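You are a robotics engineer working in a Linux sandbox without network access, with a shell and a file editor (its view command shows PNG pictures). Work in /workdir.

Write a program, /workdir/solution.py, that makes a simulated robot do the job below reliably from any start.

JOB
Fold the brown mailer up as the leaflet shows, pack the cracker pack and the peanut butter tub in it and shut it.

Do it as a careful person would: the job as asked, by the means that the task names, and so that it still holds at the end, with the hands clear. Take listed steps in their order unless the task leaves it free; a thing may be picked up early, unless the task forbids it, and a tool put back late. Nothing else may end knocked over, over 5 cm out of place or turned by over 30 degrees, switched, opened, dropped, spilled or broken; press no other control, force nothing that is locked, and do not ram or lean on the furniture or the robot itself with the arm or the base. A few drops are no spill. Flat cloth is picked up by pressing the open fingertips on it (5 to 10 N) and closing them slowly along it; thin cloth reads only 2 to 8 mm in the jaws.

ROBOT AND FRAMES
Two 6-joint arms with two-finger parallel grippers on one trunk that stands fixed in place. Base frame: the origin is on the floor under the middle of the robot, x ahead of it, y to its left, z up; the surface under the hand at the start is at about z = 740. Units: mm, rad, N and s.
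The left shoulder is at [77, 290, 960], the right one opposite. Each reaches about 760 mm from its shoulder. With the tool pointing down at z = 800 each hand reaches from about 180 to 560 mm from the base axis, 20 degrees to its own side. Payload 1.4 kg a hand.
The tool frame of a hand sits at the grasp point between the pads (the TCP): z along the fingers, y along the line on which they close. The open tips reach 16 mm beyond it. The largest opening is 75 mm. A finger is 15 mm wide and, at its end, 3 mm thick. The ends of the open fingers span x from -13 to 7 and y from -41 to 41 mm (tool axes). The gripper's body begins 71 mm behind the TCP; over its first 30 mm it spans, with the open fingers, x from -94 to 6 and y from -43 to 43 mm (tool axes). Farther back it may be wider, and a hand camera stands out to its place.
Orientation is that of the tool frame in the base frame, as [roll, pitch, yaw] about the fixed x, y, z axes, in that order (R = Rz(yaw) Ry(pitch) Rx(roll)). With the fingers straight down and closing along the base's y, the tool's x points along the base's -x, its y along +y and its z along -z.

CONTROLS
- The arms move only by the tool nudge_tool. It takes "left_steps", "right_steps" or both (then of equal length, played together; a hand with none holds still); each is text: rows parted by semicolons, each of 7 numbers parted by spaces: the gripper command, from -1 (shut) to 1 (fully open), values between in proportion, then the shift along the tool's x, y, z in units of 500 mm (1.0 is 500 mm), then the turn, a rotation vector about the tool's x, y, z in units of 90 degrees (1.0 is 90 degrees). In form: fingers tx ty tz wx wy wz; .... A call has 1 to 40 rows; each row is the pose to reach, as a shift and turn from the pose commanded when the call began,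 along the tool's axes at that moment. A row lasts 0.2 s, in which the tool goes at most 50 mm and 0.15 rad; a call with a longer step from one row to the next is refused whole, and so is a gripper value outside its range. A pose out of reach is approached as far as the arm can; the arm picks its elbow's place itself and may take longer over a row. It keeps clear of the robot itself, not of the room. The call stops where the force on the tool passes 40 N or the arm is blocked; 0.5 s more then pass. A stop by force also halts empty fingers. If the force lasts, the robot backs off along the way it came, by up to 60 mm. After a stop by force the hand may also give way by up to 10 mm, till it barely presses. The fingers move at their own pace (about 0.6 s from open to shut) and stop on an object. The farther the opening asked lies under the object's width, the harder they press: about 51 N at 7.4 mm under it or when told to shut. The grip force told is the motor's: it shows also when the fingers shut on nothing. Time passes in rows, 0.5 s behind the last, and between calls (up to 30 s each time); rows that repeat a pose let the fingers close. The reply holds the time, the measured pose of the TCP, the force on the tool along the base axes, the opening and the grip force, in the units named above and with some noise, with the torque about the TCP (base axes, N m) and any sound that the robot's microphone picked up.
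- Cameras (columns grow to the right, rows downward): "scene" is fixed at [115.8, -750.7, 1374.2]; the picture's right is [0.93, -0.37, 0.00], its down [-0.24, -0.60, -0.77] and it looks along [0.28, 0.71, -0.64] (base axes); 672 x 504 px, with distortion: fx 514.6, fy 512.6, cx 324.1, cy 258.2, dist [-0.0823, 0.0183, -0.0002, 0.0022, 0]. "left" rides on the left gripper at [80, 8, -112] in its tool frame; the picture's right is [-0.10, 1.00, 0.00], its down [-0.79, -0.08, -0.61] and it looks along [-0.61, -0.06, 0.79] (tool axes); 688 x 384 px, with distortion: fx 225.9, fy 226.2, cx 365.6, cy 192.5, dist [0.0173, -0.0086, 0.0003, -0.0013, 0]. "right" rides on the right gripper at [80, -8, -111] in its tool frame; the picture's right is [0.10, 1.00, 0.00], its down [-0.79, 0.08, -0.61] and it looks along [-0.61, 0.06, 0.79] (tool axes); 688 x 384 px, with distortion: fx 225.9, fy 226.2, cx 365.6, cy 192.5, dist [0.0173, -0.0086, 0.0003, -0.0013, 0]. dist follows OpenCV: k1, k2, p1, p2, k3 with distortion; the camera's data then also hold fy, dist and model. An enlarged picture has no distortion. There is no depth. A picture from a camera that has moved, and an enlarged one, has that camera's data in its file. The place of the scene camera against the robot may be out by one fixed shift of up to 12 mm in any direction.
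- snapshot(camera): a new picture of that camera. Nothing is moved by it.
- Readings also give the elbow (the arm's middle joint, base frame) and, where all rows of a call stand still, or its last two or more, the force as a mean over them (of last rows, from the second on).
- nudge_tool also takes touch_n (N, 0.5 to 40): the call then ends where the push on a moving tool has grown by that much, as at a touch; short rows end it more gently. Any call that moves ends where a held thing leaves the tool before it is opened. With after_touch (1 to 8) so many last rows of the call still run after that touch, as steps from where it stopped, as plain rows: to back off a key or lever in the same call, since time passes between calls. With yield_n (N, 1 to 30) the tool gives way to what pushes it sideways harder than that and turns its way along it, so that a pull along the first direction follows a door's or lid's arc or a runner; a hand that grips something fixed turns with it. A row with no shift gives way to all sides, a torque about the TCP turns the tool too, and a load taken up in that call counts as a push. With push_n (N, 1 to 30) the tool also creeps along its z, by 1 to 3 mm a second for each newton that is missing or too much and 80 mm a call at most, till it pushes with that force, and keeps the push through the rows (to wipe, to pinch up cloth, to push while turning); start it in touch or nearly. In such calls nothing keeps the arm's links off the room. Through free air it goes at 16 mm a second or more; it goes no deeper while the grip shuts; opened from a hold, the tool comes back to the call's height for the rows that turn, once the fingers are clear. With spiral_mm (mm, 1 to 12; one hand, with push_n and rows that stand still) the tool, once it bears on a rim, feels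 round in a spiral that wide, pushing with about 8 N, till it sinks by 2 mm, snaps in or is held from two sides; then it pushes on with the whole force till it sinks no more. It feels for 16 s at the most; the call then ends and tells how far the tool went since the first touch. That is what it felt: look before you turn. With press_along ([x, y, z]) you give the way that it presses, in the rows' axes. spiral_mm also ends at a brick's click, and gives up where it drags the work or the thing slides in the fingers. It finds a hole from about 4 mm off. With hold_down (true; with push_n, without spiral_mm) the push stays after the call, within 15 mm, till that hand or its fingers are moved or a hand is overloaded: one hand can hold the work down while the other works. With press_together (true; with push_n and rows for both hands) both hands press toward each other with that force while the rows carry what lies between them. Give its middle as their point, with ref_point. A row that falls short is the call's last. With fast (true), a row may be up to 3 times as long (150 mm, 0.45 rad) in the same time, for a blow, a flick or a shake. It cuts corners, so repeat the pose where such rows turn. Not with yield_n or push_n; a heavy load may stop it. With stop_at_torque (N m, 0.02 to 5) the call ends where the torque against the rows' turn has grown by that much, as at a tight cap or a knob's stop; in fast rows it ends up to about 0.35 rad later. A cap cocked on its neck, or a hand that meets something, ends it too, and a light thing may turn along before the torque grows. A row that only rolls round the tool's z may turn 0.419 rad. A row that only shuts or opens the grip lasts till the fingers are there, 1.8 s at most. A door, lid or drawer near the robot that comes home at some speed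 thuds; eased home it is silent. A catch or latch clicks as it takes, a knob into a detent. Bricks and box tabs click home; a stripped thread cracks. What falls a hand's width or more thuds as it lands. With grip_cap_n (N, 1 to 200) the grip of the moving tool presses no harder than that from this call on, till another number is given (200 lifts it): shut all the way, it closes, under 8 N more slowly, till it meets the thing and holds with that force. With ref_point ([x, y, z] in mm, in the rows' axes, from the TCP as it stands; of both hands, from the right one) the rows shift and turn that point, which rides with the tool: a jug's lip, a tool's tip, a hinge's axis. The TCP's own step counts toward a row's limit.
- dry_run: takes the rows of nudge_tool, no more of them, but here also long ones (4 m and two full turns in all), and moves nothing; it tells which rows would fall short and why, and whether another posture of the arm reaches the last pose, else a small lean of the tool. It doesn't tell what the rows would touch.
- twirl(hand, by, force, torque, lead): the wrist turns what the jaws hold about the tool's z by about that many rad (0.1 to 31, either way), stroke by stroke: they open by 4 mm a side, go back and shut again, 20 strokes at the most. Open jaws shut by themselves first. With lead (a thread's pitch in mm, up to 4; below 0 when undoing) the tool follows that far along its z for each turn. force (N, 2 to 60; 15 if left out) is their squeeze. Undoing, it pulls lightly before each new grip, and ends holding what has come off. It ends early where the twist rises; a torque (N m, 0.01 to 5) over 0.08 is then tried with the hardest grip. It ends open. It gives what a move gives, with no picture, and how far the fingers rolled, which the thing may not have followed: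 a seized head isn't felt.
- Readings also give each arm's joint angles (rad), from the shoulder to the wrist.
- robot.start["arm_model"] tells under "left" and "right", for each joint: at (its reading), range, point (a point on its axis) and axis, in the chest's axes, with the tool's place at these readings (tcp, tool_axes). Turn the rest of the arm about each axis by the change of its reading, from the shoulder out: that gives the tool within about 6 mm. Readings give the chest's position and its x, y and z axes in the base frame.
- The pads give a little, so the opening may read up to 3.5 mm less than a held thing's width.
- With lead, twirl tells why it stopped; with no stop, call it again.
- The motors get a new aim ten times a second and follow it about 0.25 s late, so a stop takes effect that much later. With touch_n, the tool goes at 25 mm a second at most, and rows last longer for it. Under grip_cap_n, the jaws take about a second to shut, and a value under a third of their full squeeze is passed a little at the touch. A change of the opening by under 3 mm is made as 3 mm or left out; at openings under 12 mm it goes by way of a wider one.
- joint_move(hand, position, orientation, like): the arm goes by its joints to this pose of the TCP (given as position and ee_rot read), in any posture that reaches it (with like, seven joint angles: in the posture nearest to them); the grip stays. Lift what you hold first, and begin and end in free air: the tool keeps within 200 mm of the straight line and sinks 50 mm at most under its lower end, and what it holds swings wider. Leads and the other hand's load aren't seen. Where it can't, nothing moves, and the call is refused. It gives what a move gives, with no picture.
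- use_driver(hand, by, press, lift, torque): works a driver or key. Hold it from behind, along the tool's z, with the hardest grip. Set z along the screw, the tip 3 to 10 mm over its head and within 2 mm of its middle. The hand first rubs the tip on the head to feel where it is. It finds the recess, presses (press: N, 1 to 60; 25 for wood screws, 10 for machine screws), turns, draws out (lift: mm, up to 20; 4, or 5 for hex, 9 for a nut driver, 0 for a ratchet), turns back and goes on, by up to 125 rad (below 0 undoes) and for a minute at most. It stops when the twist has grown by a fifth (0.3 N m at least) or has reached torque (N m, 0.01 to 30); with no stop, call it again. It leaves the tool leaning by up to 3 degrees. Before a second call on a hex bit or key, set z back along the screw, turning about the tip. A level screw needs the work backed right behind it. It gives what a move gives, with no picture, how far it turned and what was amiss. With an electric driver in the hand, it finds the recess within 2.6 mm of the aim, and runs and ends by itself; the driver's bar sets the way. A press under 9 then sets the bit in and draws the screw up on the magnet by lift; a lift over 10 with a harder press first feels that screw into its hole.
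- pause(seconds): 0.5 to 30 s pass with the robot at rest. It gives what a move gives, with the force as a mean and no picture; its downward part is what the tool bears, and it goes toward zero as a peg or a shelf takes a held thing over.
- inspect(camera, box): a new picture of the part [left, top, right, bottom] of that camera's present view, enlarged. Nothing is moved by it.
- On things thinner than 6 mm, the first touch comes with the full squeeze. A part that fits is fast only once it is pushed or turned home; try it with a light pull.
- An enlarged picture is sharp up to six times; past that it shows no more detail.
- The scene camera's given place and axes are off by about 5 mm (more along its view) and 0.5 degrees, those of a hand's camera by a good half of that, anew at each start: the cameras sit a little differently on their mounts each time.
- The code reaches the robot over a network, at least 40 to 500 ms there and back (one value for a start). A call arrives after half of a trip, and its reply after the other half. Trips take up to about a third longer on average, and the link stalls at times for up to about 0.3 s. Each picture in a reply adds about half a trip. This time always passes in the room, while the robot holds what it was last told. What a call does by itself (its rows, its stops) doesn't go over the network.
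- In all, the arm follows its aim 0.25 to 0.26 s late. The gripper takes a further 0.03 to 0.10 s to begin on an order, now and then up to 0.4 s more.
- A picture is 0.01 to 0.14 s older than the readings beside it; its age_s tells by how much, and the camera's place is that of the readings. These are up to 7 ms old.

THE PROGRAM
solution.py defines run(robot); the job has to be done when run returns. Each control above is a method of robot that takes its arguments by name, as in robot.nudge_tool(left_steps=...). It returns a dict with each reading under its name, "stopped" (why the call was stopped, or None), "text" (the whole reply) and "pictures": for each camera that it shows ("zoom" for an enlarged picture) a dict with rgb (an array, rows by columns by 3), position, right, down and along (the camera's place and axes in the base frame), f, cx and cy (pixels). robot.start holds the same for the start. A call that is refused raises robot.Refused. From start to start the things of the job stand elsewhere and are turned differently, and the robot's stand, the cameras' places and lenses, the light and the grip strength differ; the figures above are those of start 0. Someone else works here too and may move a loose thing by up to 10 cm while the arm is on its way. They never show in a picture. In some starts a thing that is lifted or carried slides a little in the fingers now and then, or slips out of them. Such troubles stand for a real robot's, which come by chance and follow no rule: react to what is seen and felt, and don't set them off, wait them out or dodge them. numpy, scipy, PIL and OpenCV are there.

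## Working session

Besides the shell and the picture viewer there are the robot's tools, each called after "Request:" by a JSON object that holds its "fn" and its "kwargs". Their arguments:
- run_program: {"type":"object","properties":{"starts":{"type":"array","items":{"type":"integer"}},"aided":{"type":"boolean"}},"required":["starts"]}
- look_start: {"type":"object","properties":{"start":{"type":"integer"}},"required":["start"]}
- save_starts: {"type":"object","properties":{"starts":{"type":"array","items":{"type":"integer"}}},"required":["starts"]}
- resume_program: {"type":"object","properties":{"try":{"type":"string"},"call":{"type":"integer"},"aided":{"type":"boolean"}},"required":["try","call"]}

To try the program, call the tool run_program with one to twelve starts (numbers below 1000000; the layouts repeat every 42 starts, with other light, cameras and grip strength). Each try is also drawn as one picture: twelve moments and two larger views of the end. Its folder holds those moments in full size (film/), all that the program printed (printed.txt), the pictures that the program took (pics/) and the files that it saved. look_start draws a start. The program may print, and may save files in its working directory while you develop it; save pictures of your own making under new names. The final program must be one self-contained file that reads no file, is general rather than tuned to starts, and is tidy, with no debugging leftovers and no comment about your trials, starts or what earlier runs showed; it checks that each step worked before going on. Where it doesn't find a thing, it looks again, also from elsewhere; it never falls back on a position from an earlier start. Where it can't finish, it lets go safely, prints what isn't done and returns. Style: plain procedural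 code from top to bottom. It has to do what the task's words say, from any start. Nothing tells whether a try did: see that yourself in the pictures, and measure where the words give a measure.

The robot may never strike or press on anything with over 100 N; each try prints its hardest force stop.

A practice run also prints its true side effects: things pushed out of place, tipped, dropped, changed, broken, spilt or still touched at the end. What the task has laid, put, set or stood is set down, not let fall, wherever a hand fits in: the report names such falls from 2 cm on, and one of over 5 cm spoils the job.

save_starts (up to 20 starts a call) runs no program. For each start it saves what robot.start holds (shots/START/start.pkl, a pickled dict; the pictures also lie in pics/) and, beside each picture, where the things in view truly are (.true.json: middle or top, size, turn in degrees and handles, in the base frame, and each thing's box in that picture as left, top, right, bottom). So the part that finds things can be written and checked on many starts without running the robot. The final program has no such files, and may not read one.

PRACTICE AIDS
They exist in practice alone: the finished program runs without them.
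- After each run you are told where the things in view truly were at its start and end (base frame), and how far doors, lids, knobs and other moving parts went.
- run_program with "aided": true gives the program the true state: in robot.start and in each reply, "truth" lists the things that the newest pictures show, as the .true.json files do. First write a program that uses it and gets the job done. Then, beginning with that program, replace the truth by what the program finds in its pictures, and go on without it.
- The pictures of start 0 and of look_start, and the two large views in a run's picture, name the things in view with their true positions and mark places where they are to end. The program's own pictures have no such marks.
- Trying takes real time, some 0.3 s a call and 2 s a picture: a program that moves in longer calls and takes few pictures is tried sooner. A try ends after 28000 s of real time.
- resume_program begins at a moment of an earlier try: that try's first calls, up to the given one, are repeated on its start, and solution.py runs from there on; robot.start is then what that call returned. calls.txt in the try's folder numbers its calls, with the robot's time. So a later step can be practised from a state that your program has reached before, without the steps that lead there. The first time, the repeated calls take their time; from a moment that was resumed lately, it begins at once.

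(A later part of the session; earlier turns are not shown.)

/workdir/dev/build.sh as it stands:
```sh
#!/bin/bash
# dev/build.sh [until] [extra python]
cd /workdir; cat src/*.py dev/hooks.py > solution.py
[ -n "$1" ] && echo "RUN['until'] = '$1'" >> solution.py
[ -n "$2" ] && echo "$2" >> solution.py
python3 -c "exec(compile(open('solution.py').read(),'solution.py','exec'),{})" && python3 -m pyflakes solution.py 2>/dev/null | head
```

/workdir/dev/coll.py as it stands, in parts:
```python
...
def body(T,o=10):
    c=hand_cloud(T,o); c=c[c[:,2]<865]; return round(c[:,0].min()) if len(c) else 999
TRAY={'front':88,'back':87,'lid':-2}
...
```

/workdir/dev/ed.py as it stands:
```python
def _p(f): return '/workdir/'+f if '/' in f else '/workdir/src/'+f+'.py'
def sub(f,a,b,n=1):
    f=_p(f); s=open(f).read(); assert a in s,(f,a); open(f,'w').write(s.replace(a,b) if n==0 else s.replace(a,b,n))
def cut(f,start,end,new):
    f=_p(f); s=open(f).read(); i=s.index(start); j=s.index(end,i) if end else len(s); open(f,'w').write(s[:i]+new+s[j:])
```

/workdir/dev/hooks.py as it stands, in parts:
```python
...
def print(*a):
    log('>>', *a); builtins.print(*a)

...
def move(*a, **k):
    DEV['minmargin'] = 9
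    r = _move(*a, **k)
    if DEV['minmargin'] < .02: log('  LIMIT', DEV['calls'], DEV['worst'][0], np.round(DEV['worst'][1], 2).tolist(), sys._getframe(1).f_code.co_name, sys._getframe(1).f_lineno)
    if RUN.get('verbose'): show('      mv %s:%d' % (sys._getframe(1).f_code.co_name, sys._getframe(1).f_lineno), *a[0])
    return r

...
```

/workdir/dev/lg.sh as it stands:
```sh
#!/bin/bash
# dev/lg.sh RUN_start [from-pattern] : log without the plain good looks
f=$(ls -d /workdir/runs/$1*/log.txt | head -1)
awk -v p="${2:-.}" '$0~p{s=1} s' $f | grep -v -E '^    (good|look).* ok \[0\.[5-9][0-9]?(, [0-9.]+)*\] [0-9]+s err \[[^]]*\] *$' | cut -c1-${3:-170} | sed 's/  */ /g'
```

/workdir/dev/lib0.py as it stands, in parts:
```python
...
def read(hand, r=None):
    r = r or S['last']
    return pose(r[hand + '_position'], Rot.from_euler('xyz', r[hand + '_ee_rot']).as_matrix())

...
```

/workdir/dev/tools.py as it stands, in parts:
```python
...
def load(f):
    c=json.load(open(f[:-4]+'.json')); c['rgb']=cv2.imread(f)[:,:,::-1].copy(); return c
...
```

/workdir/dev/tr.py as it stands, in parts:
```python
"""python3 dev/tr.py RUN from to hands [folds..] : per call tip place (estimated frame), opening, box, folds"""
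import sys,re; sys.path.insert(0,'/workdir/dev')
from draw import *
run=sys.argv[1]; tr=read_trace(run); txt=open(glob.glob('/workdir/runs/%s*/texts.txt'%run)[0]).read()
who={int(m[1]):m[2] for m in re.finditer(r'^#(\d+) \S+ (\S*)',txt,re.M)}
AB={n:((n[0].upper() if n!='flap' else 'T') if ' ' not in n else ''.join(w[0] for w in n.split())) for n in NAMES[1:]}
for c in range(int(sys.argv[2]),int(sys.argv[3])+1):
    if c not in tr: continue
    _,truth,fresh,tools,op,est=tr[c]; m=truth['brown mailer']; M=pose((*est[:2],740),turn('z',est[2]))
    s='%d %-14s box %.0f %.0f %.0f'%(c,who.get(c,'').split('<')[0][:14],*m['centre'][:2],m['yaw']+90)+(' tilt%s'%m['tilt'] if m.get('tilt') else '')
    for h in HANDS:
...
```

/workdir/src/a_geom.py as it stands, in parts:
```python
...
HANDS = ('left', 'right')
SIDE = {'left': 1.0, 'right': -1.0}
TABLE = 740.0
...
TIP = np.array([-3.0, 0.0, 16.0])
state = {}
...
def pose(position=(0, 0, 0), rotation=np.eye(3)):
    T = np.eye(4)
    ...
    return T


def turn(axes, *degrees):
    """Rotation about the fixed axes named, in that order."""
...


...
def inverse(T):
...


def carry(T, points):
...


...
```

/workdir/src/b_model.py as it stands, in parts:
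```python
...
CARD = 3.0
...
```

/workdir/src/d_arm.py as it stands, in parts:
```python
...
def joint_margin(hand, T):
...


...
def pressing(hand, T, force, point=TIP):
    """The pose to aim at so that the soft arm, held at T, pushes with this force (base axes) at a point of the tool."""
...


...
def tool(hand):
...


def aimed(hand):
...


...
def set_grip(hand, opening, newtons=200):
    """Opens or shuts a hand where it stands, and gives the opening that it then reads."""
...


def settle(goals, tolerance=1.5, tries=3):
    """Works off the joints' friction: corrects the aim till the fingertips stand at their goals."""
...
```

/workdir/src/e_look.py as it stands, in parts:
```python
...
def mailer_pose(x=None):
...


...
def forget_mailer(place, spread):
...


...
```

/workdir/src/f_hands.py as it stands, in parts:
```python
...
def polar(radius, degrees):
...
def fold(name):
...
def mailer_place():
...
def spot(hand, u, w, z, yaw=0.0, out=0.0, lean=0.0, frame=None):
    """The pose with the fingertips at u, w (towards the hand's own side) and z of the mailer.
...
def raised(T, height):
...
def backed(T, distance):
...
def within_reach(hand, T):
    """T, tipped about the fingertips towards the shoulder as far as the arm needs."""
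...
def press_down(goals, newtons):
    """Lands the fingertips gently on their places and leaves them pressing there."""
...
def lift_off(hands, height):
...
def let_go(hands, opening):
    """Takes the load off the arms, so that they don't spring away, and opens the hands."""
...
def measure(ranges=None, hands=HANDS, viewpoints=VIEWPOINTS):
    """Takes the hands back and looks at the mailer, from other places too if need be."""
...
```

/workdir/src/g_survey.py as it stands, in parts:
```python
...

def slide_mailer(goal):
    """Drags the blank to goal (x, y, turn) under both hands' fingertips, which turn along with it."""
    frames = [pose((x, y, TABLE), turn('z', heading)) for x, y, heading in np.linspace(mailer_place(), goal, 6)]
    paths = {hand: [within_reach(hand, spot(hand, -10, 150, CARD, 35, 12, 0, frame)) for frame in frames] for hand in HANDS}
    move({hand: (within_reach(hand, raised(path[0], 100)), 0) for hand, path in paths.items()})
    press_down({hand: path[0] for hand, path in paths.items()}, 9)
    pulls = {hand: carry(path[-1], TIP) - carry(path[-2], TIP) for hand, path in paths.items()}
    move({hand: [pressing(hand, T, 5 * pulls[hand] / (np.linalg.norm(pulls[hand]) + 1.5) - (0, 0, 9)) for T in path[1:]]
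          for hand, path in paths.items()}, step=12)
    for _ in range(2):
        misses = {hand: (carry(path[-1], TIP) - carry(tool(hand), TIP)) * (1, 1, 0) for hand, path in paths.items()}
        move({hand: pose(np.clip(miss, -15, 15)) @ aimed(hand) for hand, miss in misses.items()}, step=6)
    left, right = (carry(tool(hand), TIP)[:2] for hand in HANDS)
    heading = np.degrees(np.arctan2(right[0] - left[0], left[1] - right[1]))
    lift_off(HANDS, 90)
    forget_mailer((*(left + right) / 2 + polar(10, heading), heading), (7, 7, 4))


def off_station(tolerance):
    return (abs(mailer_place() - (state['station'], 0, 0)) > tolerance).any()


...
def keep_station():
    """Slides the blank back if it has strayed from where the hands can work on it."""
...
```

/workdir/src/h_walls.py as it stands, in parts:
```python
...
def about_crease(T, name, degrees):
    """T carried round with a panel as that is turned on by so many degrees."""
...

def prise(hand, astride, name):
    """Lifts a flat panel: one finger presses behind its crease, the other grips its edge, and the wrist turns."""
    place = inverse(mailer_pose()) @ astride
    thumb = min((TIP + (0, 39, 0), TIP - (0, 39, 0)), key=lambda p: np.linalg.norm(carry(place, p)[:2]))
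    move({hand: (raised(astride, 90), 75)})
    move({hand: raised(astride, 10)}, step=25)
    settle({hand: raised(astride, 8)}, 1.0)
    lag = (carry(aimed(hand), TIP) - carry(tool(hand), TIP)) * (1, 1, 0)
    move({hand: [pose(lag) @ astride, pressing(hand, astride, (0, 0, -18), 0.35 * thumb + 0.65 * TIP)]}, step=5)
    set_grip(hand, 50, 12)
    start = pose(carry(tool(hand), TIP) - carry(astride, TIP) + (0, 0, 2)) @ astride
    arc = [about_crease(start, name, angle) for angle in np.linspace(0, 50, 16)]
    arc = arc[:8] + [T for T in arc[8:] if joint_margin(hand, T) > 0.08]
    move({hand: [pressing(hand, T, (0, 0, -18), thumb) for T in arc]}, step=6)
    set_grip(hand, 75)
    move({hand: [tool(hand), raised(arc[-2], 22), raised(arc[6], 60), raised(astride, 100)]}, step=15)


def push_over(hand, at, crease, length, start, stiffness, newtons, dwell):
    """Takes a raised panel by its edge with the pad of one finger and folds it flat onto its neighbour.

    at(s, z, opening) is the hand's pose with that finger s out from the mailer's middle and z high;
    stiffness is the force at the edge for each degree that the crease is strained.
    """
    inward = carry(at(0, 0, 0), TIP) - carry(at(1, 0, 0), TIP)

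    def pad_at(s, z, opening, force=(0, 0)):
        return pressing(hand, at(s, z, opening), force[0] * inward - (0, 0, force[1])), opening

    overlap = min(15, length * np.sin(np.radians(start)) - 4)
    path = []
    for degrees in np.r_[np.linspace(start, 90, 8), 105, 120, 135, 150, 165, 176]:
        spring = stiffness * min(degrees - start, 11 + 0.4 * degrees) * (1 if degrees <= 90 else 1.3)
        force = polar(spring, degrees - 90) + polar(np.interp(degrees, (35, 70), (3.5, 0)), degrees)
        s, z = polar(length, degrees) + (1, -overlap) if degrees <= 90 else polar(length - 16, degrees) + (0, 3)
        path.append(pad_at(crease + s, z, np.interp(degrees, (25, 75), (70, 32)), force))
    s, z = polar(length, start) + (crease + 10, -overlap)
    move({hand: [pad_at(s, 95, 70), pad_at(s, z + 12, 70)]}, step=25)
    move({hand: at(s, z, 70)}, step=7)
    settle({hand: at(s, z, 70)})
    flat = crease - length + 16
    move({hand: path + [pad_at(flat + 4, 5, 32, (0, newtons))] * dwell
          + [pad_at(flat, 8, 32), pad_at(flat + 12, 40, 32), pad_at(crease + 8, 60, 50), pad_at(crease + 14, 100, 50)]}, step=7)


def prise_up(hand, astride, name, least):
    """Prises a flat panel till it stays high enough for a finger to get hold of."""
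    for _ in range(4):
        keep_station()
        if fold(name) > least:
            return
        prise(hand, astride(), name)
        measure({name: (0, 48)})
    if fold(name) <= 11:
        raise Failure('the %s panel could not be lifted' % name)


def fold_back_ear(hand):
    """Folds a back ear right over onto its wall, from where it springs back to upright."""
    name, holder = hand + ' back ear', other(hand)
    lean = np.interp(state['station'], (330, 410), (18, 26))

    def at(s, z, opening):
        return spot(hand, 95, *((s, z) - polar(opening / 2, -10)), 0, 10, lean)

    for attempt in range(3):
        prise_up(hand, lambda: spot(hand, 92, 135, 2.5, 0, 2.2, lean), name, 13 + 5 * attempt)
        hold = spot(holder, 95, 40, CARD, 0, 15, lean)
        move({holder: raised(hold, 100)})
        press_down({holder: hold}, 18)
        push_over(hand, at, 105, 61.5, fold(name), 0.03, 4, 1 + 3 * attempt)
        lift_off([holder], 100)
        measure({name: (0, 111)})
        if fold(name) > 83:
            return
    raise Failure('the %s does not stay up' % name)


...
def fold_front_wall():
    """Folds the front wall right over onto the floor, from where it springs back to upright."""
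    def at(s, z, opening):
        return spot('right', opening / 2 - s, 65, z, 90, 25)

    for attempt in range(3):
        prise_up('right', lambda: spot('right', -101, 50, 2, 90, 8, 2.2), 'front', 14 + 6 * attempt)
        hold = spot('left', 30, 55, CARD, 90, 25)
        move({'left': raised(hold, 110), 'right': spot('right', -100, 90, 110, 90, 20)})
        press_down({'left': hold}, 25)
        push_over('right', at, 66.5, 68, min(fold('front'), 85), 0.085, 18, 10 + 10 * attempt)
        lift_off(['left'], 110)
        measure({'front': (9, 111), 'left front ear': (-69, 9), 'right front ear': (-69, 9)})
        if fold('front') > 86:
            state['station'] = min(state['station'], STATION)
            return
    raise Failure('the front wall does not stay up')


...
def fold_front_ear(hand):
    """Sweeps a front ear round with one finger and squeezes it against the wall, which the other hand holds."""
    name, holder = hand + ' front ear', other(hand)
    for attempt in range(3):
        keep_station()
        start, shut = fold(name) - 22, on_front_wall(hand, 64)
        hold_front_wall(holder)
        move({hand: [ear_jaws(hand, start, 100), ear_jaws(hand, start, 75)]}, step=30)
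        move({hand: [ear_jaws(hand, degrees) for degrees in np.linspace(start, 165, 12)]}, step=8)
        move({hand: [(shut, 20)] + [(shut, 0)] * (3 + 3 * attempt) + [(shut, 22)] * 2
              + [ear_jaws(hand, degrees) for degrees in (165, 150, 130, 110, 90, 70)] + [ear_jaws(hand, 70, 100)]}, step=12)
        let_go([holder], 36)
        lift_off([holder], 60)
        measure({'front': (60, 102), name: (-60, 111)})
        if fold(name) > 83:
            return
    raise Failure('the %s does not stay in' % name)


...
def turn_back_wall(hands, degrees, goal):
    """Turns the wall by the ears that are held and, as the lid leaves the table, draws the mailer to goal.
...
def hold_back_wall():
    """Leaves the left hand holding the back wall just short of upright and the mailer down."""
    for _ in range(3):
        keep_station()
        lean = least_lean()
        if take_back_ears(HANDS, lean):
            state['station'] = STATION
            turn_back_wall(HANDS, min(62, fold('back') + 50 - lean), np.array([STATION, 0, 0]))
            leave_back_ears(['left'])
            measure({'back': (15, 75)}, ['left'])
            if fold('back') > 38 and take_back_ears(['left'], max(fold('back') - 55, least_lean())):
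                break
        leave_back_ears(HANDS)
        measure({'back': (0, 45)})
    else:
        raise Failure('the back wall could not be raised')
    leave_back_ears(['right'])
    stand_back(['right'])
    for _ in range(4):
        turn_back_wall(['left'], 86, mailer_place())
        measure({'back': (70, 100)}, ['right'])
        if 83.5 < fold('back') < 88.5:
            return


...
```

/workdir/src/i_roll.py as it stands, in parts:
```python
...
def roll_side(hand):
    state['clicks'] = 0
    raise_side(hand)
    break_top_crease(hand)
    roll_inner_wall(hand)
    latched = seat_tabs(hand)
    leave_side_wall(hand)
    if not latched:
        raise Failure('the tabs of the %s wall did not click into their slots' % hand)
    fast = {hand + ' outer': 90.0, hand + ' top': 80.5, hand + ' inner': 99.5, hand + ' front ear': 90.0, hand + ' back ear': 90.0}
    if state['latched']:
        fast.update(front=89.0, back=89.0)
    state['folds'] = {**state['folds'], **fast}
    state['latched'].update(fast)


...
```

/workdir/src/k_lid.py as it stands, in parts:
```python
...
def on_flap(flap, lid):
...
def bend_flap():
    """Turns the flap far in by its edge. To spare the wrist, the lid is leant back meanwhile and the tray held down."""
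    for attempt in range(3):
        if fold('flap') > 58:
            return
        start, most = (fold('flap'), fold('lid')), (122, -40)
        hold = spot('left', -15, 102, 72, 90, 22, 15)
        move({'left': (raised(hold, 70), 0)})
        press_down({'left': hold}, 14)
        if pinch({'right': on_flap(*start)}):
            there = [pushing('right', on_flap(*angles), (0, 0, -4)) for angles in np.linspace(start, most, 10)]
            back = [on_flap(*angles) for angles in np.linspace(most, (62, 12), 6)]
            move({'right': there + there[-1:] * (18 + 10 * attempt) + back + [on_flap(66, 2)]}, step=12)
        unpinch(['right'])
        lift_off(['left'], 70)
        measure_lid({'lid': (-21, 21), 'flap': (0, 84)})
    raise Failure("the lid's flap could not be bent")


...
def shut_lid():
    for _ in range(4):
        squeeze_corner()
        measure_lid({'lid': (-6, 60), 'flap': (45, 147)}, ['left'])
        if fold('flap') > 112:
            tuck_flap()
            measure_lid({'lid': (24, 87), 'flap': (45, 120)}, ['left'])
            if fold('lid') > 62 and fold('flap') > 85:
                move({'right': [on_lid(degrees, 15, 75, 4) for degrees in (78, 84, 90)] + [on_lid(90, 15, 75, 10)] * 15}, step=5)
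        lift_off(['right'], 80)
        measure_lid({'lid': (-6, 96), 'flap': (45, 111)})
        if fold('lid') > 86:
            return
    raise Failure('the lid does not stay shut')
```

```bash
cd /workdir; for a in "0 127 132" "0 154 159" "15 131 136" "15 167 172" "6 95 100" "6 107 112" "8 102 107" "8 114 119" "8 140 145"; do set -- $a; echo "start $1"; python3 dev/tr.py 081_start$1 $2 $3 r F; done; grep -h -A12 '^#167 ' runs/081_start19/texts.txt | cut -c1-200
```

```text
start 0
127 settle         box 376 -4 0 r(-101.2 50.0 10.0) o74.7 F=0
128 prise          box 376 -4 0 r(-103.8 50.3 3.2) o74.7 F=0
129 set_grip       box 375 -4 -1 r(-102.7 50.8 3.2) o68.7 F=0
130 prise          box 375 -4 -1 r(-91.0 50.8 27.4) o65.4 F=42
131 set_grip       box 375 -4 -1 r(-93.4 50.7 30.2) o73.5 F=16
132 prise          box 375 -4 -1 r(-100.5 50.4 100.8) o74.4 F=16
start 0
154 settle         box 388 -6 3 r(-100.8 49.7 10.8) o74.7 F=16
155 prise          box 388 -6 3 r(-102.8 49.8 3.1) o74.7 F=16
156 set_grip       box 386 -6 3 r(-102.6 50.1 3.1) o64.8 F=16
157 prise          box 386 -6 3 r(-91.2 50.6 25.2) o61.8 F=57
158 set_grip       box 386 -6 3 r(-96.1 50.7 28.5) o73.8 F=23
159 prise          box 386 -7 3 r(-100.9 49.9 101.1) o75.0 F=23
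start 15
131 settle         box 369 6 -1 r(-100.7 50.7 10.2) o74.9 F=0
132 prise          box 369 6 -1 r(-103.2 50.4 2.5) o74.9 F=0
133 set_grip       box 367 6 -1 r(-103.1 50.5 2.3) o65.7 F=0
134 prise          box 367 6 -1 r(-88.4 49.3 19.3) o65.7 F=42
135 set_grip       box 367 6 -1 r(-91.0 48.8 22.0) o73.3 F=16
136 prise          box 367 5 -1 r(-99.5 49.1 100.8) o74.5 F=16
start 15
167 settle         box 373 -1 2 r(-101.4 49.6 10.4) o74.9 F=19
168 prise          box 373 -1 2 r(-104.4 51.6 2.3) o74.9 F=14
169 set_grip       box 370 -2 2 r(-102.3 51.6 2.5) o63.1 F=13
170 prise          box 370 -2 2 r(-87.7 49.7 19.3) o62.7 F=56
171 set_grip       box 370 -2 2 r(-91.0 49.9 22.5) o73.7 F=24
172 prise          box 370 -2 2 r(-100.1 48.9 99.9) o74.9 F=24
start 6
95 settle         box 369 12 1 r(-101.2 49.1 10.2) o75.0 F=0
96 prise          box 369 12 1 r(-104.0 49.7 3.0) o74.9 F=0
97 set_grip       box 369 12 1 r(-103.1 50.5 3.0) o71.3 F=0
98 prise          box 369 12 0 r(-85.3 50.1 18.5) o51.5 F=7
99 set_grip       box 369 12 0 r(-92.6 49.8 26.1) o73.8 F=7
100 prise          box 369 12 0 r(-100.4 49.4 101.9) o75.0 F=7
start 6
107 settle         box 369 12 0 r(-101.0 50.1 10.9) o75.0 F=7
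108 prise          box 369 12 0 r(-103.6 50.4 3.0) o74.9 F=7
109 set_grip       box 368 12 0 r(-103.4 50.6 2.9) o69.8 F=7
110 prise          box 368 11 0 r(-91.3 50.8 23.1) o64.6 F=50
111 set_grip       box 368 11 0 r(-93.9 50.6 25.9) o73.4 F=20
112 prise          box 367 11 0 r(-99.9 49.2 102.5) o74.6 F=20
start 8
102 settle         box 413 -9 -2 r(-101.1 50.4 10.5) o74.6 F=0
103 prise          box 413 -9 -2 r(-105.6 52.5 -1.1) o74.6 F=0
104 set_grip       box 413 -9 -2 r(-105.2 53.1 -1.1) o73.1 F=0
105 prise          box 409 -9 -2 r(-91.3 52.4 13.1) o49.4 F=0
106 set_grip       box 409 -9 -2 r(-99.2 52.2 20.9) o73.4 F=0
107 prise          box 408 -10 -2 r(-100.4 49.3 101.0) o74.5 F=0
start 8
114 settle         box 408 -10 -2 r(-101.6 50.2 9.3) o75.0 F=0
115 prise          box 408 -10 -2 r(-105.1 51.4 -0.9) o75.0 F=0
116 set_grip       box 407 -10 -2 r(-103.2 52.0 -0.9) o66.6 F=0
117 prise          box 407 -10 -2 r(-91.2 51.3 19.4) o65.4 F=42
118 set_grip       box 407 -10 -2 r(-94.2 51.0 22.5) o73.9 F=16
119 prise          box 407 -10 -2 r(-100.1 50.4 101.2) o75.0 F=16
start 8
140 settle         box 418 -13 3 r(-101.2 50.1 10.9) o75.0 F=17
141 prise          box 418 -13 3 r(-105.7 52.5 -0.9) o75.0 F=17
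142 set_grip       box 415 -13 3 r(-103.4 52.4 -0.7) o64.1 F=16
143 prise          box 415 -13 3 r(-92.5 52.4 17.6) o61.9 F=56
144 set_grip       box 415 -13 3 r(-97.2 52.6 20.9) o73.9 F=23
145 prise          box 414 -14 3 r(-100.0 50.7 101.0) o74.9 F=23
#167 nudge_tool prise<prise_up
time: 352.0
left_position: [354.2, 155.2, 888.7]
left_ee_rot: [-3.052, 0.396, 2.491]
left_wrist_force: [0.1, 0.0, -0.3]
left_wrist_torque: [0.01, 0.0, 0.03]
left_opening: 0.0
left_grip_force: 45.8
left_joint angles: [0.396, 0.108, 0.0, 2.087, 0.583, 1.388, -0.239]
left_elbow: [105.0, 281.0, 1222.0]
right_position: [300.5, -50.5, 775.8]
right_ee_rot: [2.408, 0.119, -1.641]
right_wrist_force: [-5.7, -1.8, 14.1]
```

```bash
cd /workdir; python3 dev/tr.py 081_start0 223 251 r F B ro rt ri rfe rbe; python3 dev/tr.py 081_start0 268 283 l lo lt li lfe lbe;  python3 dev/tr.py 081_start8 221 250 r F B ro rt ri rfe rbe
```

```text
223 take_view      box 385 0 0 r(-30.1 154.6 129.0) o0.0 F=82 B=86 rfe=92 rbe=90 ro=0 rt=0 ri=-0
224 raise_side     box 385 0 0 tilt3 r(-30.0 155.1 129.0) o0.0 F=82 B=87 rfe=92 rbe=90 ro=-0 rt=0 ri=-0
225 raise_side     box 385 0 0 tilt3 r(9.2 247.2 48.5) o75.0 F=82 B=87 rfe=92 rbe=90 ro=-0 rt=0 ri=-0
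226 raise_side     box 385 0 0 tilt3 r(10.7 207.9 31.9) o75.0 F=82 B=87 rfe=92 rbe=90 ro=0 rt=0 ri=-0
227 raise_side     box 385 0 0 tilt1 r(7.5 207.9 39.1) o75.0 F=82 B=87 rfe=92 rbe=90 ro=6 rt=3 ri=2
228 raise_side     box 384 1 0 r(11.5 69.1 113.6) o75.0 F=82 B=87 rfe=92 rbe=90 ro=90 rt=10 ri=6
229 break_top_crea box 384 1 0 r(13.3 69.3 108.0) o75.0 F=82 B=87 rfe=92 rbe=95 ro=90 rt=12 ri=8
230 break_top_crea box 378 5 -3 r(0.8 52.6 88.8) o74.7 F=82 B=87 rfe=95 rbe=103 ro=91 rt=84 ri=14
231 break_top_crea box 379 5 -3 r(6.8 147.7 176.0) o75.0 F=84 B=87 rfe=95 rbe=103 ro=91 rt=44 ri=2
232 roll_inner_wal box 379 5 -3 r(9.1 207.1 91.1) o40.2 F=84 B=87 rfe=95 rbe=94 ro=50 rt=44 ri=2
233 roll_inner_wal box 401 2 5 tilt1 r(7.4 103.9 19.6) o18.9 F=86 B=88 rfe=90 rbe=90 ro=89 rt=74 ri=98
234 roll_inner_wal box 398 2 6 r(7.0 103.8 19.4) o18.9 F=86 B=88 rfe=90 rbe=90 ro=89 rt=74 ri=98
235 seat_tabs      box 398 2 6 r(7.0 103.9 19.4) o18.9 F=86 B=88 rfe=90 rbe=90 ro=89 rt=74 ri=98
236 set_grip       box 401 2 5 tilt1 r(7.2 105.8 20.2) o13.2 F=86 B=88 rfe=90 rbe=90 ro=90 rt=69 ri=108
237 set_grip       box 397 2 5 r(5.0 105.5 19.2) o13.2 F=86 B=88 rfe=90 rbe=90 ro=90 rt=69 ri=108
238 set_grip       box 397 2 5 r(5.0 105.5 19.2) o13.2 F=86 B=88 rfe=90 rbe=90 ro=90 rt=69 ri=108
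239 set_grip       box 397 2 5 r(4.8 106.4 19.0) o9.9 F=86 B=88 rfe=90 rbe=90 ro=90 rt=71 ri=109
240 set_grip       box 397 2 5 r(5.7 105.1 19.4) o13.8 F=86 B=88 rfe=90 rbe=90 ro=90 rt=74 ri=106
241 set_grip       box 397 2 5 r(5.4 106.1 19.0) o9.9 F=86 B=88 rfe=90 rbe=90 ro=90 rt=75 ri=106
242 set_grip       box 397 2 5 r(5.4 106.1 19.1) o14.1 F=86 B=88 rfe=90 rbe=90 ro=90 rt=75 ri=104
243 set_grip       box 397 2 5 r(5.2 106.0 18.9) o10.2 F=86 B=88 rfe=90 rbe=90 ro=90 rt=75 ri=105
244 set_grip       box 397 2 5 r(5.0 105.9 18.9) o14.1 F=86 B=88 rfe=90 rbe=90 ro=90 rt=75 ri=104
245 set_grip       box 397 2 5 r(5.6 106.2 19.1) o9.9 F=86 B=88 rfe=90 rbe=90 ro=90 rt=76 ri=104
246 set_grip       box 397 2 5 r(6.3 104.6 19.6) o14.1 F=86 B=88 rfe=90 rbe=90 ro=90 rt=76 ri=103
247 set_grip       box 397 2 5 r(6.6 105.9 19.5) o9.9 F=86 B=88 rfe=90 rbe=90 ro=90 rt=77 ri=103
248 set_grip       box 397 2 5 r(6.2 105.6 19.4) o13.8 F=86 B=88 rfe=90 rbe=90 ro=90 rt=77 ri=102
249 set_grip       box 397 2 5 r(6.3 106.0 19.3) o9.9 F=86 B=88 rfe=90 rbe=90 ro=90 rt=78 ri=103
250 seat_tabs      box 397 2 5 r(3.0 106.3 15.2) o9.6 F=86 B=88 rfe=90 rbe=90 ro=90 rt=80 ri=101
251 seat_tabs      box 397 2 5 r(0.7 107.2 7.1) o9.6 F=88 B=88 rfe=90 rbe=90 ro=90 rt=80 ri=101
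268 raise_side     box 397 2 5 tilt3 l(-29.5 155.1 129.4) o0.0 lfe=91 lbe=87 lo=0 lt=-0 li=0
269 raise_side     box 397 2 5 tilt3 l(10.2 246.7 47.8) o75.0 lfe=91 lbe=87 lo=0 lt=-0 li=0
270 raise_side     box 397 2 5 tilt3 l(9.3 210.2 28.1) o75.0 lfe=91 lbe=87 lo=1 lt=0 li=0
271 raise_side     box 397 2 5 l(7.8 207.7 38.5) o75.0 lfe=91 lbe=87 lo=8 lt=4 li=4
272 raise_side     box 397 2 5 l(10.7 66.8 114.3) o75.0 lfe=91 lbe=90 lo=90 lt=11 li=8
273 break_top_crea box 397 2 5 l(12.5 66.7 108.2) o75.0 lfe=91 lbe=90 lo=90 lt=14 li=10
274 break_top_crea box 397 2 5 l(-9.3 46.9 75.7) o74.7 lfe=90 lbe=90 lo=88 lt=99 li=17
275 break_top_crea box 397 2 5 l(6.7 147.8 175.5) o75.0 lfe=90 lbe=90 lo=88 lt=52 li=4
276 roll_inner_wal box 397 2 5 l(9.2 206.6 90.6) o39.6 lfe=90 lbe=90 lo=49 lt=52 li=4
277 roll_inner_wal box 398 2 5 l(12.0 101.2 20.2) o18.6 lfe=90 lbe=90 lo=90 lt=80 li=100
278 roll_inner_wal box 398 2 5 l(12.1 101.1 20.3) o18.6 lfe=90 lbe=90 lo=90 lt=80 li=99
279 seat_tabs      box 398 2 5 l(12.1 101.1 20.3) o18.6 lfe=90 lbe=90 lo=90 lt=80 li=99
280 set_grip       box 398 2 5 l(11.5 103.4 20.3) o14.4 lfe=90 lbe=90 lo=90 lt=80 li=99
281 set_grip       box 398 2 5 l(11.5 104.9 20.2) o9.0 lfe=90 lbe=90 lo=90 lt=81 li=99
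282 set_grip       box 398 2 5 l(11.4 104.2 20.2) o13.8 lfe=90 lbe=90 lo=90 lt=81 li=98
283 set_grip       box 398 2 5 l(11.4 104.6 20.3) o9.3 lfe=90 lbe=90 lo=90 lt=82 li=98
221 raise_side     box 394 -7 -1 tilt3 r(-29.1 156.8 130.7) o0.0 F=82 B=85 rfe=89 rbe=89 ro=0 rt=0 ri=-0
222 raise_side     box 394 -7 -1 tilt3 r(9.8 247.9 48.4) o75.0 F=82 B=85 rfe=89 rbe=89 ro=0 rt=0 ri=-0
223 raise_side     box 394 -7 -1 tilt3 r(8.9 207.8 28.0) o75.0 F=82 B=85 rfe=89 rbe=89 ro=0 rt=0 ri=-0
224 raise_side     box 394 -7 -1 r(6.9 206.9 38.8) o75.0 F=82 B=84 rfe=89 rbe=89 ro=8 rt=4 ri=3
225 raise_side     box 393 -6 -2 r(11.3 65.6 115.3) o75.0 F=82 B=84 rfe=91 rbe=91 ro=90 rt=9 ri=7
226 break_top_crea box 393 -6 -2 r(13.6 65.3 108.1) o75.0 F=82 B=84 rfe=98 rbe=103 ro=91 rt=10 ri=8
227 break_top_crea box 387 -1 -5 r(0.1 46.2 86.3) o74.6 F=82 B=84 rfe=98 rbe=103 ro=91 rt=78 ri=14
228 break_top_crea box 387 -1 -5 r(7.1 147.0 177.0) o75.0 F=83 B=85 rfe=98 rbe=103 ro=91 rt=41 ri=2
229 roll_inner_wal box 387 -1 -5 r(10.6 206.2 91.1) o40.3 F=83 B=85 rfe=98 rbe=103 ro=50 rt=41 ri=2
230 roll_inner_wal box 396 -4 -2 tilt1 r(7.5 98.2 19.5) o20.0 F=85 B=85 rfe=90 rbe=90 ro=89 rt=78 ri=91
231 roll_inner_wal box 394 -4 -2 r(7.3 98.2 19.4) o18.6 F=85 B=85 rfe=90 rbe=90 ro=89 rt=77 ri=93
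232 seat_tabs      box 394 -4 -2 r(7.3 98.2 19.4) o18.5 F=85 B=85 rfe=90 rbe=90 ro=89 rt=77 ri=93
233 set_grip       box 396 -3 -2 r(7.7 100.7 19.5) o11.8 F=85 B=85 rfe=90 rbe=90 ro=90 rt=69 ri=108
234 set_grip       box 395 -4 -2 r(6.7 99.2 19.2) o13.4 F=85 B=85 rfe=90 rbe=90 ro=90 rt=70 ri=105
235 set_grip       box 395 -3 -2 r(6.8 99.3 19.3) o13.3 F=85 B=85 rfe=90 rbe=90 ro=90 rt=70 ri=105
236 set_grip       box 396 -3 -2 r(8.3 101.6 19.6) o8.9 F=85 B=85 rfe=90 rbe=90 ro=90 rt=69 ri=111
237 set_grip       box 395 -3 -2 r(6.7 102.0 19.3) o8.8 F=85 B=85 rfe=90 rbe=90 ro=90 rt=69 ri=111
238 set_grip       box 395 -3 -2 r(7.4 100.3 19.4) o14.0 F=85 B=85 rfe=90 rbe=90 ro=90 rt=69 ri=106
239 set_grip       box 395 -3 -2 r(6.9 101.9 19.4) o8.8 F=85 B=85 rfe=90 rbe=90 ro=90 rt=68 ri=112
240 set_grip       box 395 -3 -2 r(8.0 99.9 19.5) o13.9 F=85 B=85 rfe=90 rbe=90 ro=90 rt=69 ri=106
241 set_grip       box 395 -3 -2 r(7.6 101.8 19.4) o8.6 F=85 B=85 rfe=90 rbe=90 ro=90 rt=68 ri=112
242 set_grip       box 395 -3 -2 r(7.9 99.9 19.9) o13.9 F=85 B=85 rfe=90 rbe=90 ro=90 rt=68 ri=107
243 set_grip       box 395 -3 -2 r(7.7 101.7 19.8) o8.6 F=85 B=85 rfe=90 rbe=90 ro=90 rt=68 ri=112
244 set_grip       box 395 -3 -2 r(7.4 99.8 20.0) o13.9 F=85 B=85 rfe=90 rbe=90 ro=90 rt=68 ri=107
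245 set_grip       box 395 -3 -2 r(7.3 101.3 19.9) o8.6 F=85 B=86 rfe=90 rbe=90 ro=90 rt=69 ri=111
246 set_grip       box 395 -3 -2 r(7.3 99.5 20.2) o13.9 F=85 B=86 rfe=90 rbe=90 ro=90 rt=69 ri=106
247 set_grip       box 395 -3 -2 r(7.4 101.6 20.2) o8.6 F=85 B=86 rfe=90 rbe=90 ro=90 rt=68 ri=112
248 seat_tabs      box 395 -3 -2 r(4.9 102.4 18.3) o8.6 F=85 B=86 rfe=90 rbe=90 ro=90 rt=68 ri=112
249 seat_tabs      box 395 -3 -2 r(3.5 102.6 17.4) o8.6 F=85 B=86 rfe=90 rbe=90 ro=90 rt=68 ri=112
250 let_go         box 395 -3 -2 r(7.3 101.2 19.7) o8.6 F=85 B=86 rfe=90 rbe=90 ro=90 rt=68 ri=112
```

```bash
cd /workdir; cat > /tmp/t1.py <<'E'
exec(open('/workdir/dev/coll.py').read())
import json,glob
for s in range(20):
    t=json.load(open(sorted(glob.glob('/workdir/shots/%d/pics/*scene*.true.json'%s))[0]))
    t=t['things'] if isinstance(t,dict) else t
    m=[x for x in t if x['name']=='brown mailer'][0]; print((s,round(m['centre'][0]),round(m['centre'][1]),round(m['yaw']+90)),end=' ')
print()
def contact(hand,h): return np.clip(3*SIDE[hand]*h-10,-10,100)
for x,y,h in ((313,0,21),(274,0,40),(274,100,40),(274,-160,40),(274,-160,20),(274,100,10),(274,0,0),(443,100,40),(443,-160,40),(443,-160,-40),(300,0,30)):
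    st=np.clip(380,x-35,x+10); out=[]
    frames=[pose((a,b,740),turn('z',c)) for a,b,c in np.linspace((x,y,h),(st,0,0),6)]
    for hand in HANDS:
        for u,w in ((-10,150),(contact(hand,h),145)):
            P=[within_reach(hand,spot(hand,u,w,3,35,12,0,f)) for f in frames]
            out.append('%s u%d body %d jm %.2f'%(hand[0],u,min(body(T,0) for T in P),min(joint_margin(hand,T) for T in P)))
    print(x,y,h,out)
state['folds']=dict(TRAY)
for x in (370,385,400,410):
    state['x'][66:]=(x,0,3)
    print(x,[ '%.2f/%.2f'%(joint_margin('right',on_flap(*a)),joint_margin('right',backed(on_flap(*a),70))) for a in ((0,-1),(18,-5),(25,-7))], ['%.2f'%joint_margin('right',on_flap(*a)) for a in ((60,-20),(122,-40),(62,12))])
E
python3 /tmp/t1.py; dev/lg.sh 081_start6 | sed -n 1,14p; python3 dev/tr.py 081_start6 17 22 r; python3 dev/tr.py 081_start15 307 352 r rw L | awk '{k=$NF; if(k!=p)print; p=k}'
```

```text
(0, 274, -44, -1) (1, 350, 84, 2) (2, 322, 39, -18) (3, 360, -91, 13) (4, 376, 96, -8) (5, 361, 54, 14) (6, 390, 78, -9) (7, 313, 48, 21) (8, 440, -165, -37) (9, 321, -8, 24) (10, 309, -25, 32) (11, 426, 3, 33) (12, 365, -39, -33) (13, 415, 16, 18) (14, 380, -71, 11) (15, 282, 111, 1) (16, 317, -63, -31) (17, 325, 25, 11) (18, 443, 67, 39) (19, 282, 46, 5) 
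313 0 21 ['l u-10 body 129 jm 0.58', 'l u53 body 190 jm 0.79', 'r u-10 body 210 jm 0.88', 'r u-10 body 210 jm 0.89']
274 0 40 ['l u-10 body 43 jm 0.35', 'l u100 body 131 jm 0.48', 'r u-10 body 171 jm 0.72', 'r u-10 body 171 jm 0.73']
274 100 40 ['l u-10 body -12 jm -0.21', 'l u100 body 131 jm 0.42', 'r u-10 body 171 jm 0.72', 'r u-10 body 171 jm 0.73']
274 -160 40 ['l u-10 body 43 jm 0.68', 'l u100 body 131 jm 0.90', 'r u-10 body 171 jm 0.72', 'r u-10 body 171 jm 0.73']
274 -160 20 ['l u-10 body 93 jm 0.72', 'l u50 body 151 jm 0.97', 'r u-10 body 171 jm 0.71', 'r u-10 body 171 jm 0.71']
274 100 10 ['l u-10 body 125 jm 0.43', 'l u20 body 155 jm 0.55', 'r u-10 body 171 jm 0.72', 'r u-10 body 171 jm 0.73']
274 0 0 ['l u-10 body 161 jm 0.68', 'l u-10 body 161 jm 0.69', 'r u-10 body 161 jm 0.68', 'r u-10 body 161 jm 0.69']
443 100 40 ['l u-10 body 212 jm 0.78', 'l u100 body 300 jm 0.56', 'r u-10 body 295 jm 0.21', 'r u-10 body 295 jm 0.23']
443 -160 40 ['l u-10 body 212 jm 0.96', 'l u100 body 300 jm 0.56', 'r u-10 body 295 jm 0.27', 'r u-10 body 295 jm 0.29']
443 -160 -40 ['l u-10 body 295 jm 0.14', 'l u-10 body 295 jm 0.16', 'r u-10 body 212 jm 0.76', 'r u100 body 300 jm 0.56']
300 0 30 ['l u-10 body 93 jm 0.46', 'l u80 body 174 jm 0.68', 'r u-10 body 197 jm 0.82', 'r u-10 body 197 jm 0.83']
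370 ['0.24/-0.15', '0.64/0.38', '0.77/0.53'] ['0.86', '0.26', '0.29']
385 ['0.17/-0.23', '0.61/0.35', '0.74/0.50'] ['0.85', '0.29', '0.33']
400 ['0.07/-0.22', '0.57/0.31', '0.71/0.47'] ['0.83', '0.33', '0.38']
410 ['-0.07/-0.22', '0.54/0.27', '0.69/0.45'] ['0.83', '0.35', '0.41']
== find_blank t=3 c3 box [390 78 -9] 
== survey t=12 c6 box [390 78 -9] 
 good c8 cracke find_good<clear_away [ 1. -4. -3.5] true [ 444. -242. 749. -5.]
 good c10 cracke pick_up<clear_away [-0.2 0.7 -2.3] true [ 444. -242. 749. -5.]
 pick_up cracker pack c16 box [390 78 -9] 
 STOP 18 put_down<set_aside in row 1 (right hand): the held thing left the tool; the commanded pose 
 put_down cracker pack -> False c21 box [390 78 -9] 
 set_aside cracker pack c21 box [390 78 -9] 
 good c23 cracke find_good<clear_away [-3.6 -2.9 -3. ] true [ 418. -393. 749. 92.]
== clear_away cracker pack t=40 c23 box [390 78 -9] 
 good c25 peanut find_good<clear_away [ 6.8 -2.4 0. ] true [ 437. 383. 752. -126.]
== clear_away peanut butter tub t=44 c25 box [390 78 -9] 
 slide_mailer c32 box [371 10 1] 
== square_blank t=74 c44 box [371 10 1] 
17 set_aside      box 390 78 -9 r(107.4 461.2 19.4) o53.8 
18 put_down       box 390 78 -9 r(107.0 462.7 19.4) o39.4 
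19 put_down       box 390 78 -9 r(111.2 462.7 17.6) o18.6 
20 put_down       box 390 78 -9 r(113.3 462.6 17.7) o0.0 
21 put_down       box 390 78 -9 r(107.2 464.3 88.8) o0.0 
22 find_good      box 390 78 -9 r(33.2 431.6 189.6) o0.0 
307 set_grip       box 394 1 4 r(-0.1 105.7 26.2) o8.7 L=-1 rw=15
```

```bash
cd /workdir; for s in 0 6 8 15; do grep -B8 '^== hold_back_wall' runs/081_start$s/log.txt | grep -E 'look|turn_back' | tail -3 | cut -c1-150; done; grep -h -B3 '^== fold_front_ear' runs/081_start{0,6,8,15}/log.txt | grep look | cut -c1-150
```

```text
    look c212 l ok [0.79] 1s err [-0.6  2.4  0.2] B=62(63)
  turn_back_wall l c221 box [385   0   0]  B=86
    look c223 r ok [0.7] 0s err [ 1.   2.5 -0.5] B=86(86) F=78(82)
    look c165 l ok [0.77] 1s err [ 6.7 -4.7 -1.5] F=78(82) B=51(50)
  turn_back_wall l c174 box [377  10   2]  B=84
    look c176 r ok [0.77] 1s err [ 7.2 -3.9 -2.4] B=84(84)
    look c209 l ok [0.73] 0s err [-12.   11.6   1.3] L=-4(0) F=76(82)!! B=51(50)
  turn_back_wall l c218 box [394  -7  -1]  B=84
    look c220 r ok [0.69] 1s err [-11.3  11.6   1.1] B=84(84)
    look c224 l ok [0.72] 1s err [10.9 -0.8  0.1] B=63(63) F=77(82)
  turn_back_wall l c233 box [380   1   0]  B=86
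    look c235 r ok [0.77] 1s err [10.6 -0.4 -0.2] B=85(86)
    look c188 lr ok [0.74] 1s err [-1.4  2.6 -0. ] F=82(83) lfe=91(91)
    look c201 lr ok [0.74] 1s err [-1.4  2.6 -0.6] F=82(82) rfe=93(92)
    look c141 lr ok [0.75] 1s err [ 5.9 -3.9 -1.6] F=82(83) lfe=92(92)
    look c154 lr ok [0.76] 1s err [ 6.7 -3.9 -1.4] F=81(82) rfe=92(92)
    look c171 lr ok [0.71] 1s err [-12.2  11.1   1.4] 
    look c184 lr ok [0.72] 1s err [-12.4  10.8   1.3] F=84(83) lfe=91(92)
    look c197 lr ok [0.71] 1s err [-12.9  11.1   1.3] F=82(82) rfe=90(89)
    look c201 lr ok [0.73] 1s err [10.2 -0.3  0.5] F=82(83) lfe=88(88)
    look c214 lr ok [0.76] 1s err [10.   0.  -0.5] F=81(81) rfe=91(91)
```

```bash
cd /workdir; cp -r src dev/old/src_ctx10; cat > /tmp/e.py <<'E'
exec(open('/workdir/dev/ed.py').read())
cut('g_survey','def slide_mailer','def off_station','''def slide_mailer(goal):
    """Drags the blank to goal (x, y, turn) under both hands' fingertips, which turn along with it."""
    frames = [pose((x, y, TABLE), turn('z', heading)) for x, y, heading in np.linspace(mailer_place(), goal, 6)]
    touch = {hand: np.clip(3 * SIDE[hand] * mailer_place()[2], 0, 100) for hand in HANDS}
    paths = {hand: [within_reach(hand, spot(hand, u, 145, CARD, 35, 12, 0, frame)) for frame in frames] for hand, u in touch.items()}
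    move({hand: (within_reach(hand, raised(path[0], 100)), 0) for hand, path in paths.items()})
    press_down({hand: path[0] for hand, path in paths.items()}, 9)
    pulls = {hand: carry(path[-1], TIP) - carry(path[-2], TIP) for hand, path in paths.items()}
    move({hand: [pressing(hand, T, 5 * pulls[hand] / (np.linalg.norm(pulls[hand]) + 1.5) - (0, 0, 9)) for T in path[1:]]
          for hand, path in paths.items()}, step=12)
    for _ in range(2):
        misses = {hand: (carry(path[-1], TIP) - carry(tool(hand), TIP)) * (1, 1, 0) for hand, path in paths.items()}
        move({hand: pose(np.clip(miss, -15, 15)) @ aimed(hand) for hand, miss in misses.items()}, step=6)
    left, right = (carry(tool(hand), TIP)[:2] for hand in HANDS)
    heading = np.degrees(np.arctan2(right[0] - left[0], left[1] - right[1]) - np.arctan2(touch['right'] - touch['left'], 290))
    lift_off(HANDS, 90)
    forget_mailer((*(left + right) / 2 - polar(sum(touch.values()) / 2, heading), heading), (7, 7, 4))


''')
cut('h_walls','def prise(','def push_over','''def prise(hand, astride, name, length):
    """Lifts a flat panel: one finger presses behind its crease, the other grips its edge, and the wrist turns."""
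    place = inverse(mailer_pose()) @ astride
    thumb = min((TIP + (0, 39, 0), TIP - (0, 39, 0)), key=lambda p: np.linalg.norm(carry(place, p)[:2]))
    inward = astride[:3, :3] @ (thumb - TIP) / 39
    move({hand: (raised(astride, 90), 75)})
    move({hand: raised(astride, 10)}, step=25)
    settle({hand: raised(astride, 8)}, 1.0)
    lag = (carry(aimed(hand), TIP) - carry(tool(hand), TIP)) * (1, 1, 0)
    move({hand: [pose(lag) @ astride, pressing(hand, astride, (0, 0, -18), 0.35 * thumb + 0.65 * TIP)]}, step=5)
    leaning = pressing(hand, astride, 3 * inward - (0, 0, 18), (thumb + TIP) / 2)
    move({hand: [leaning] + [(leaning, length - 3.5)] * 2}, step=8, grip_cap_n=200)
    start = pose(carry(tool(hand), TIP) - carry(astride, TIP) + (0, 0, 2)) @ astride
    arc = [about_crease(start, name, angle) for angle in np.linspace(0, 50, 16)]
    arc = arc[:8] + [T for T in arc[8:] if joint_margin(hand, T) > 0.08]
    move({hand: [(pressing(hand, T, (0, 0, -18), thumb), length - (3.5 if k < 6 else 9)) for k, T in enumerate(arc)]},
         step=6, grip_cap_n=14)
    set_grip(hand, 75)
    move({hand: [tool(hand), raised(arc[-2], 22), raised(arc[6], 60), raised(astride, 100)]}, step=15)


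''')
sub('h_walls',"overlap = min(15, length * np.sin(np.radians(start)) - 4)","overlap = min(15, length * np.sin(np.radians(start)) - 6)")
sub('h_walls',"np.interp(degrees, (25, 75), (70, 32))","np.interp(degrees, (25, 75), (75, 32))")
sub('h_walls',"""    s, z = polar(length, start) + (crease + 10, -overlap)
    move({hand: [pad_at(s, 95, 70), pad_at(s, z + 12, 70)]}, step=25)
    move({hand: at(s, z, 70)}, step=7)
    settle({hand: at(s, z, 70)})""","""    s, z = polar(length, start) + (crease + 9, -overlap)
    move({hand: [pad_at(s, 95, 75), pad_at(s, z + 12, 75)]}, step=25)
    move({hand: at(s, z, 75)}, step=7)
    settle({hand: at(s, z, 75)})""")
sub('h_walls',"def prise_up(hand, astride, name, least):","def prise_up(hand, astride, name, length, least):")
sub('h_walls',"""    for _ in range(4):
        keep_station()
        if fold(name) > least:
            return
        prise(hand, astride(), name)""","""    for _ in range(5):
        keep_station()
        if fold(name) > least:
            return
        prise(hand, astride(), name, length)""")
sub('h_walls',"2.2, lean), name, 13 + 5 * attempt)","2.2, lean), name, 61.5, 13 + 5 * attempt)")
sub('h_walls',"spot('right', -101, 50, 2, 90, 8, 2.2), 'front', 14 + 6 * attempt)","spot('right', -99.5, 50, 2, 90, 8, 2.2), 'front', 68, 18.5 + 2 * attempt)")
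sub('h_walls',"""        let_go([holder], 36)
        lift_off([holder], 60)
        measure({'front': (60, 102)""","""        move({holder: pressing(holder, about_crease(tool(holder), 'front', 9), (0, 0, -10))}, step=4)
        let_go([holder], 36)
        lift_off([holder], 60)
        measure({'front': (60, 102)""")
sub('h_walls',"""        turn_back_wall(['left'], 86, mailer_place())
        measure({'back': (70, 100)}, ['right'])
        if 83.5 < fold('back') < 88.5:""","""        turn_back_wall(['left'], 89, mailer_place())
        measure({'back': (70, 100)}, ['right'])
        if 86.5 < fold('back') < 90.5:""")
sub('i_roll',"""    if state['latched']:
        fast.update(front=89.0, back=89.0)
""","")
sub('i_roll',"""    fast = {hand + ' outer': 90.0, hand + ' top': 80.5, hand + ' inner': 99.5, hand + ' front ear': 90.0, hand + ' back ear': 90.0}
""","""    fast = {'front': 88.5, 'back': 88.5, hand + ' front ear': 90.0, hand + ' back ear': 90.0,
            hand + ' outer': 90.0, hand + ' top': 80.5, hand + ' inner': 99.5}
""")
sub('k_lid',"start, most = (fold('flap'), fold('lid')), (122, -40)","start, most = (fold('flap') + 16, fold('lid') - 4), (122, -40)")
E
python3 /tmp/e.py; dev/build.sh
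```

```text
(no output)
```

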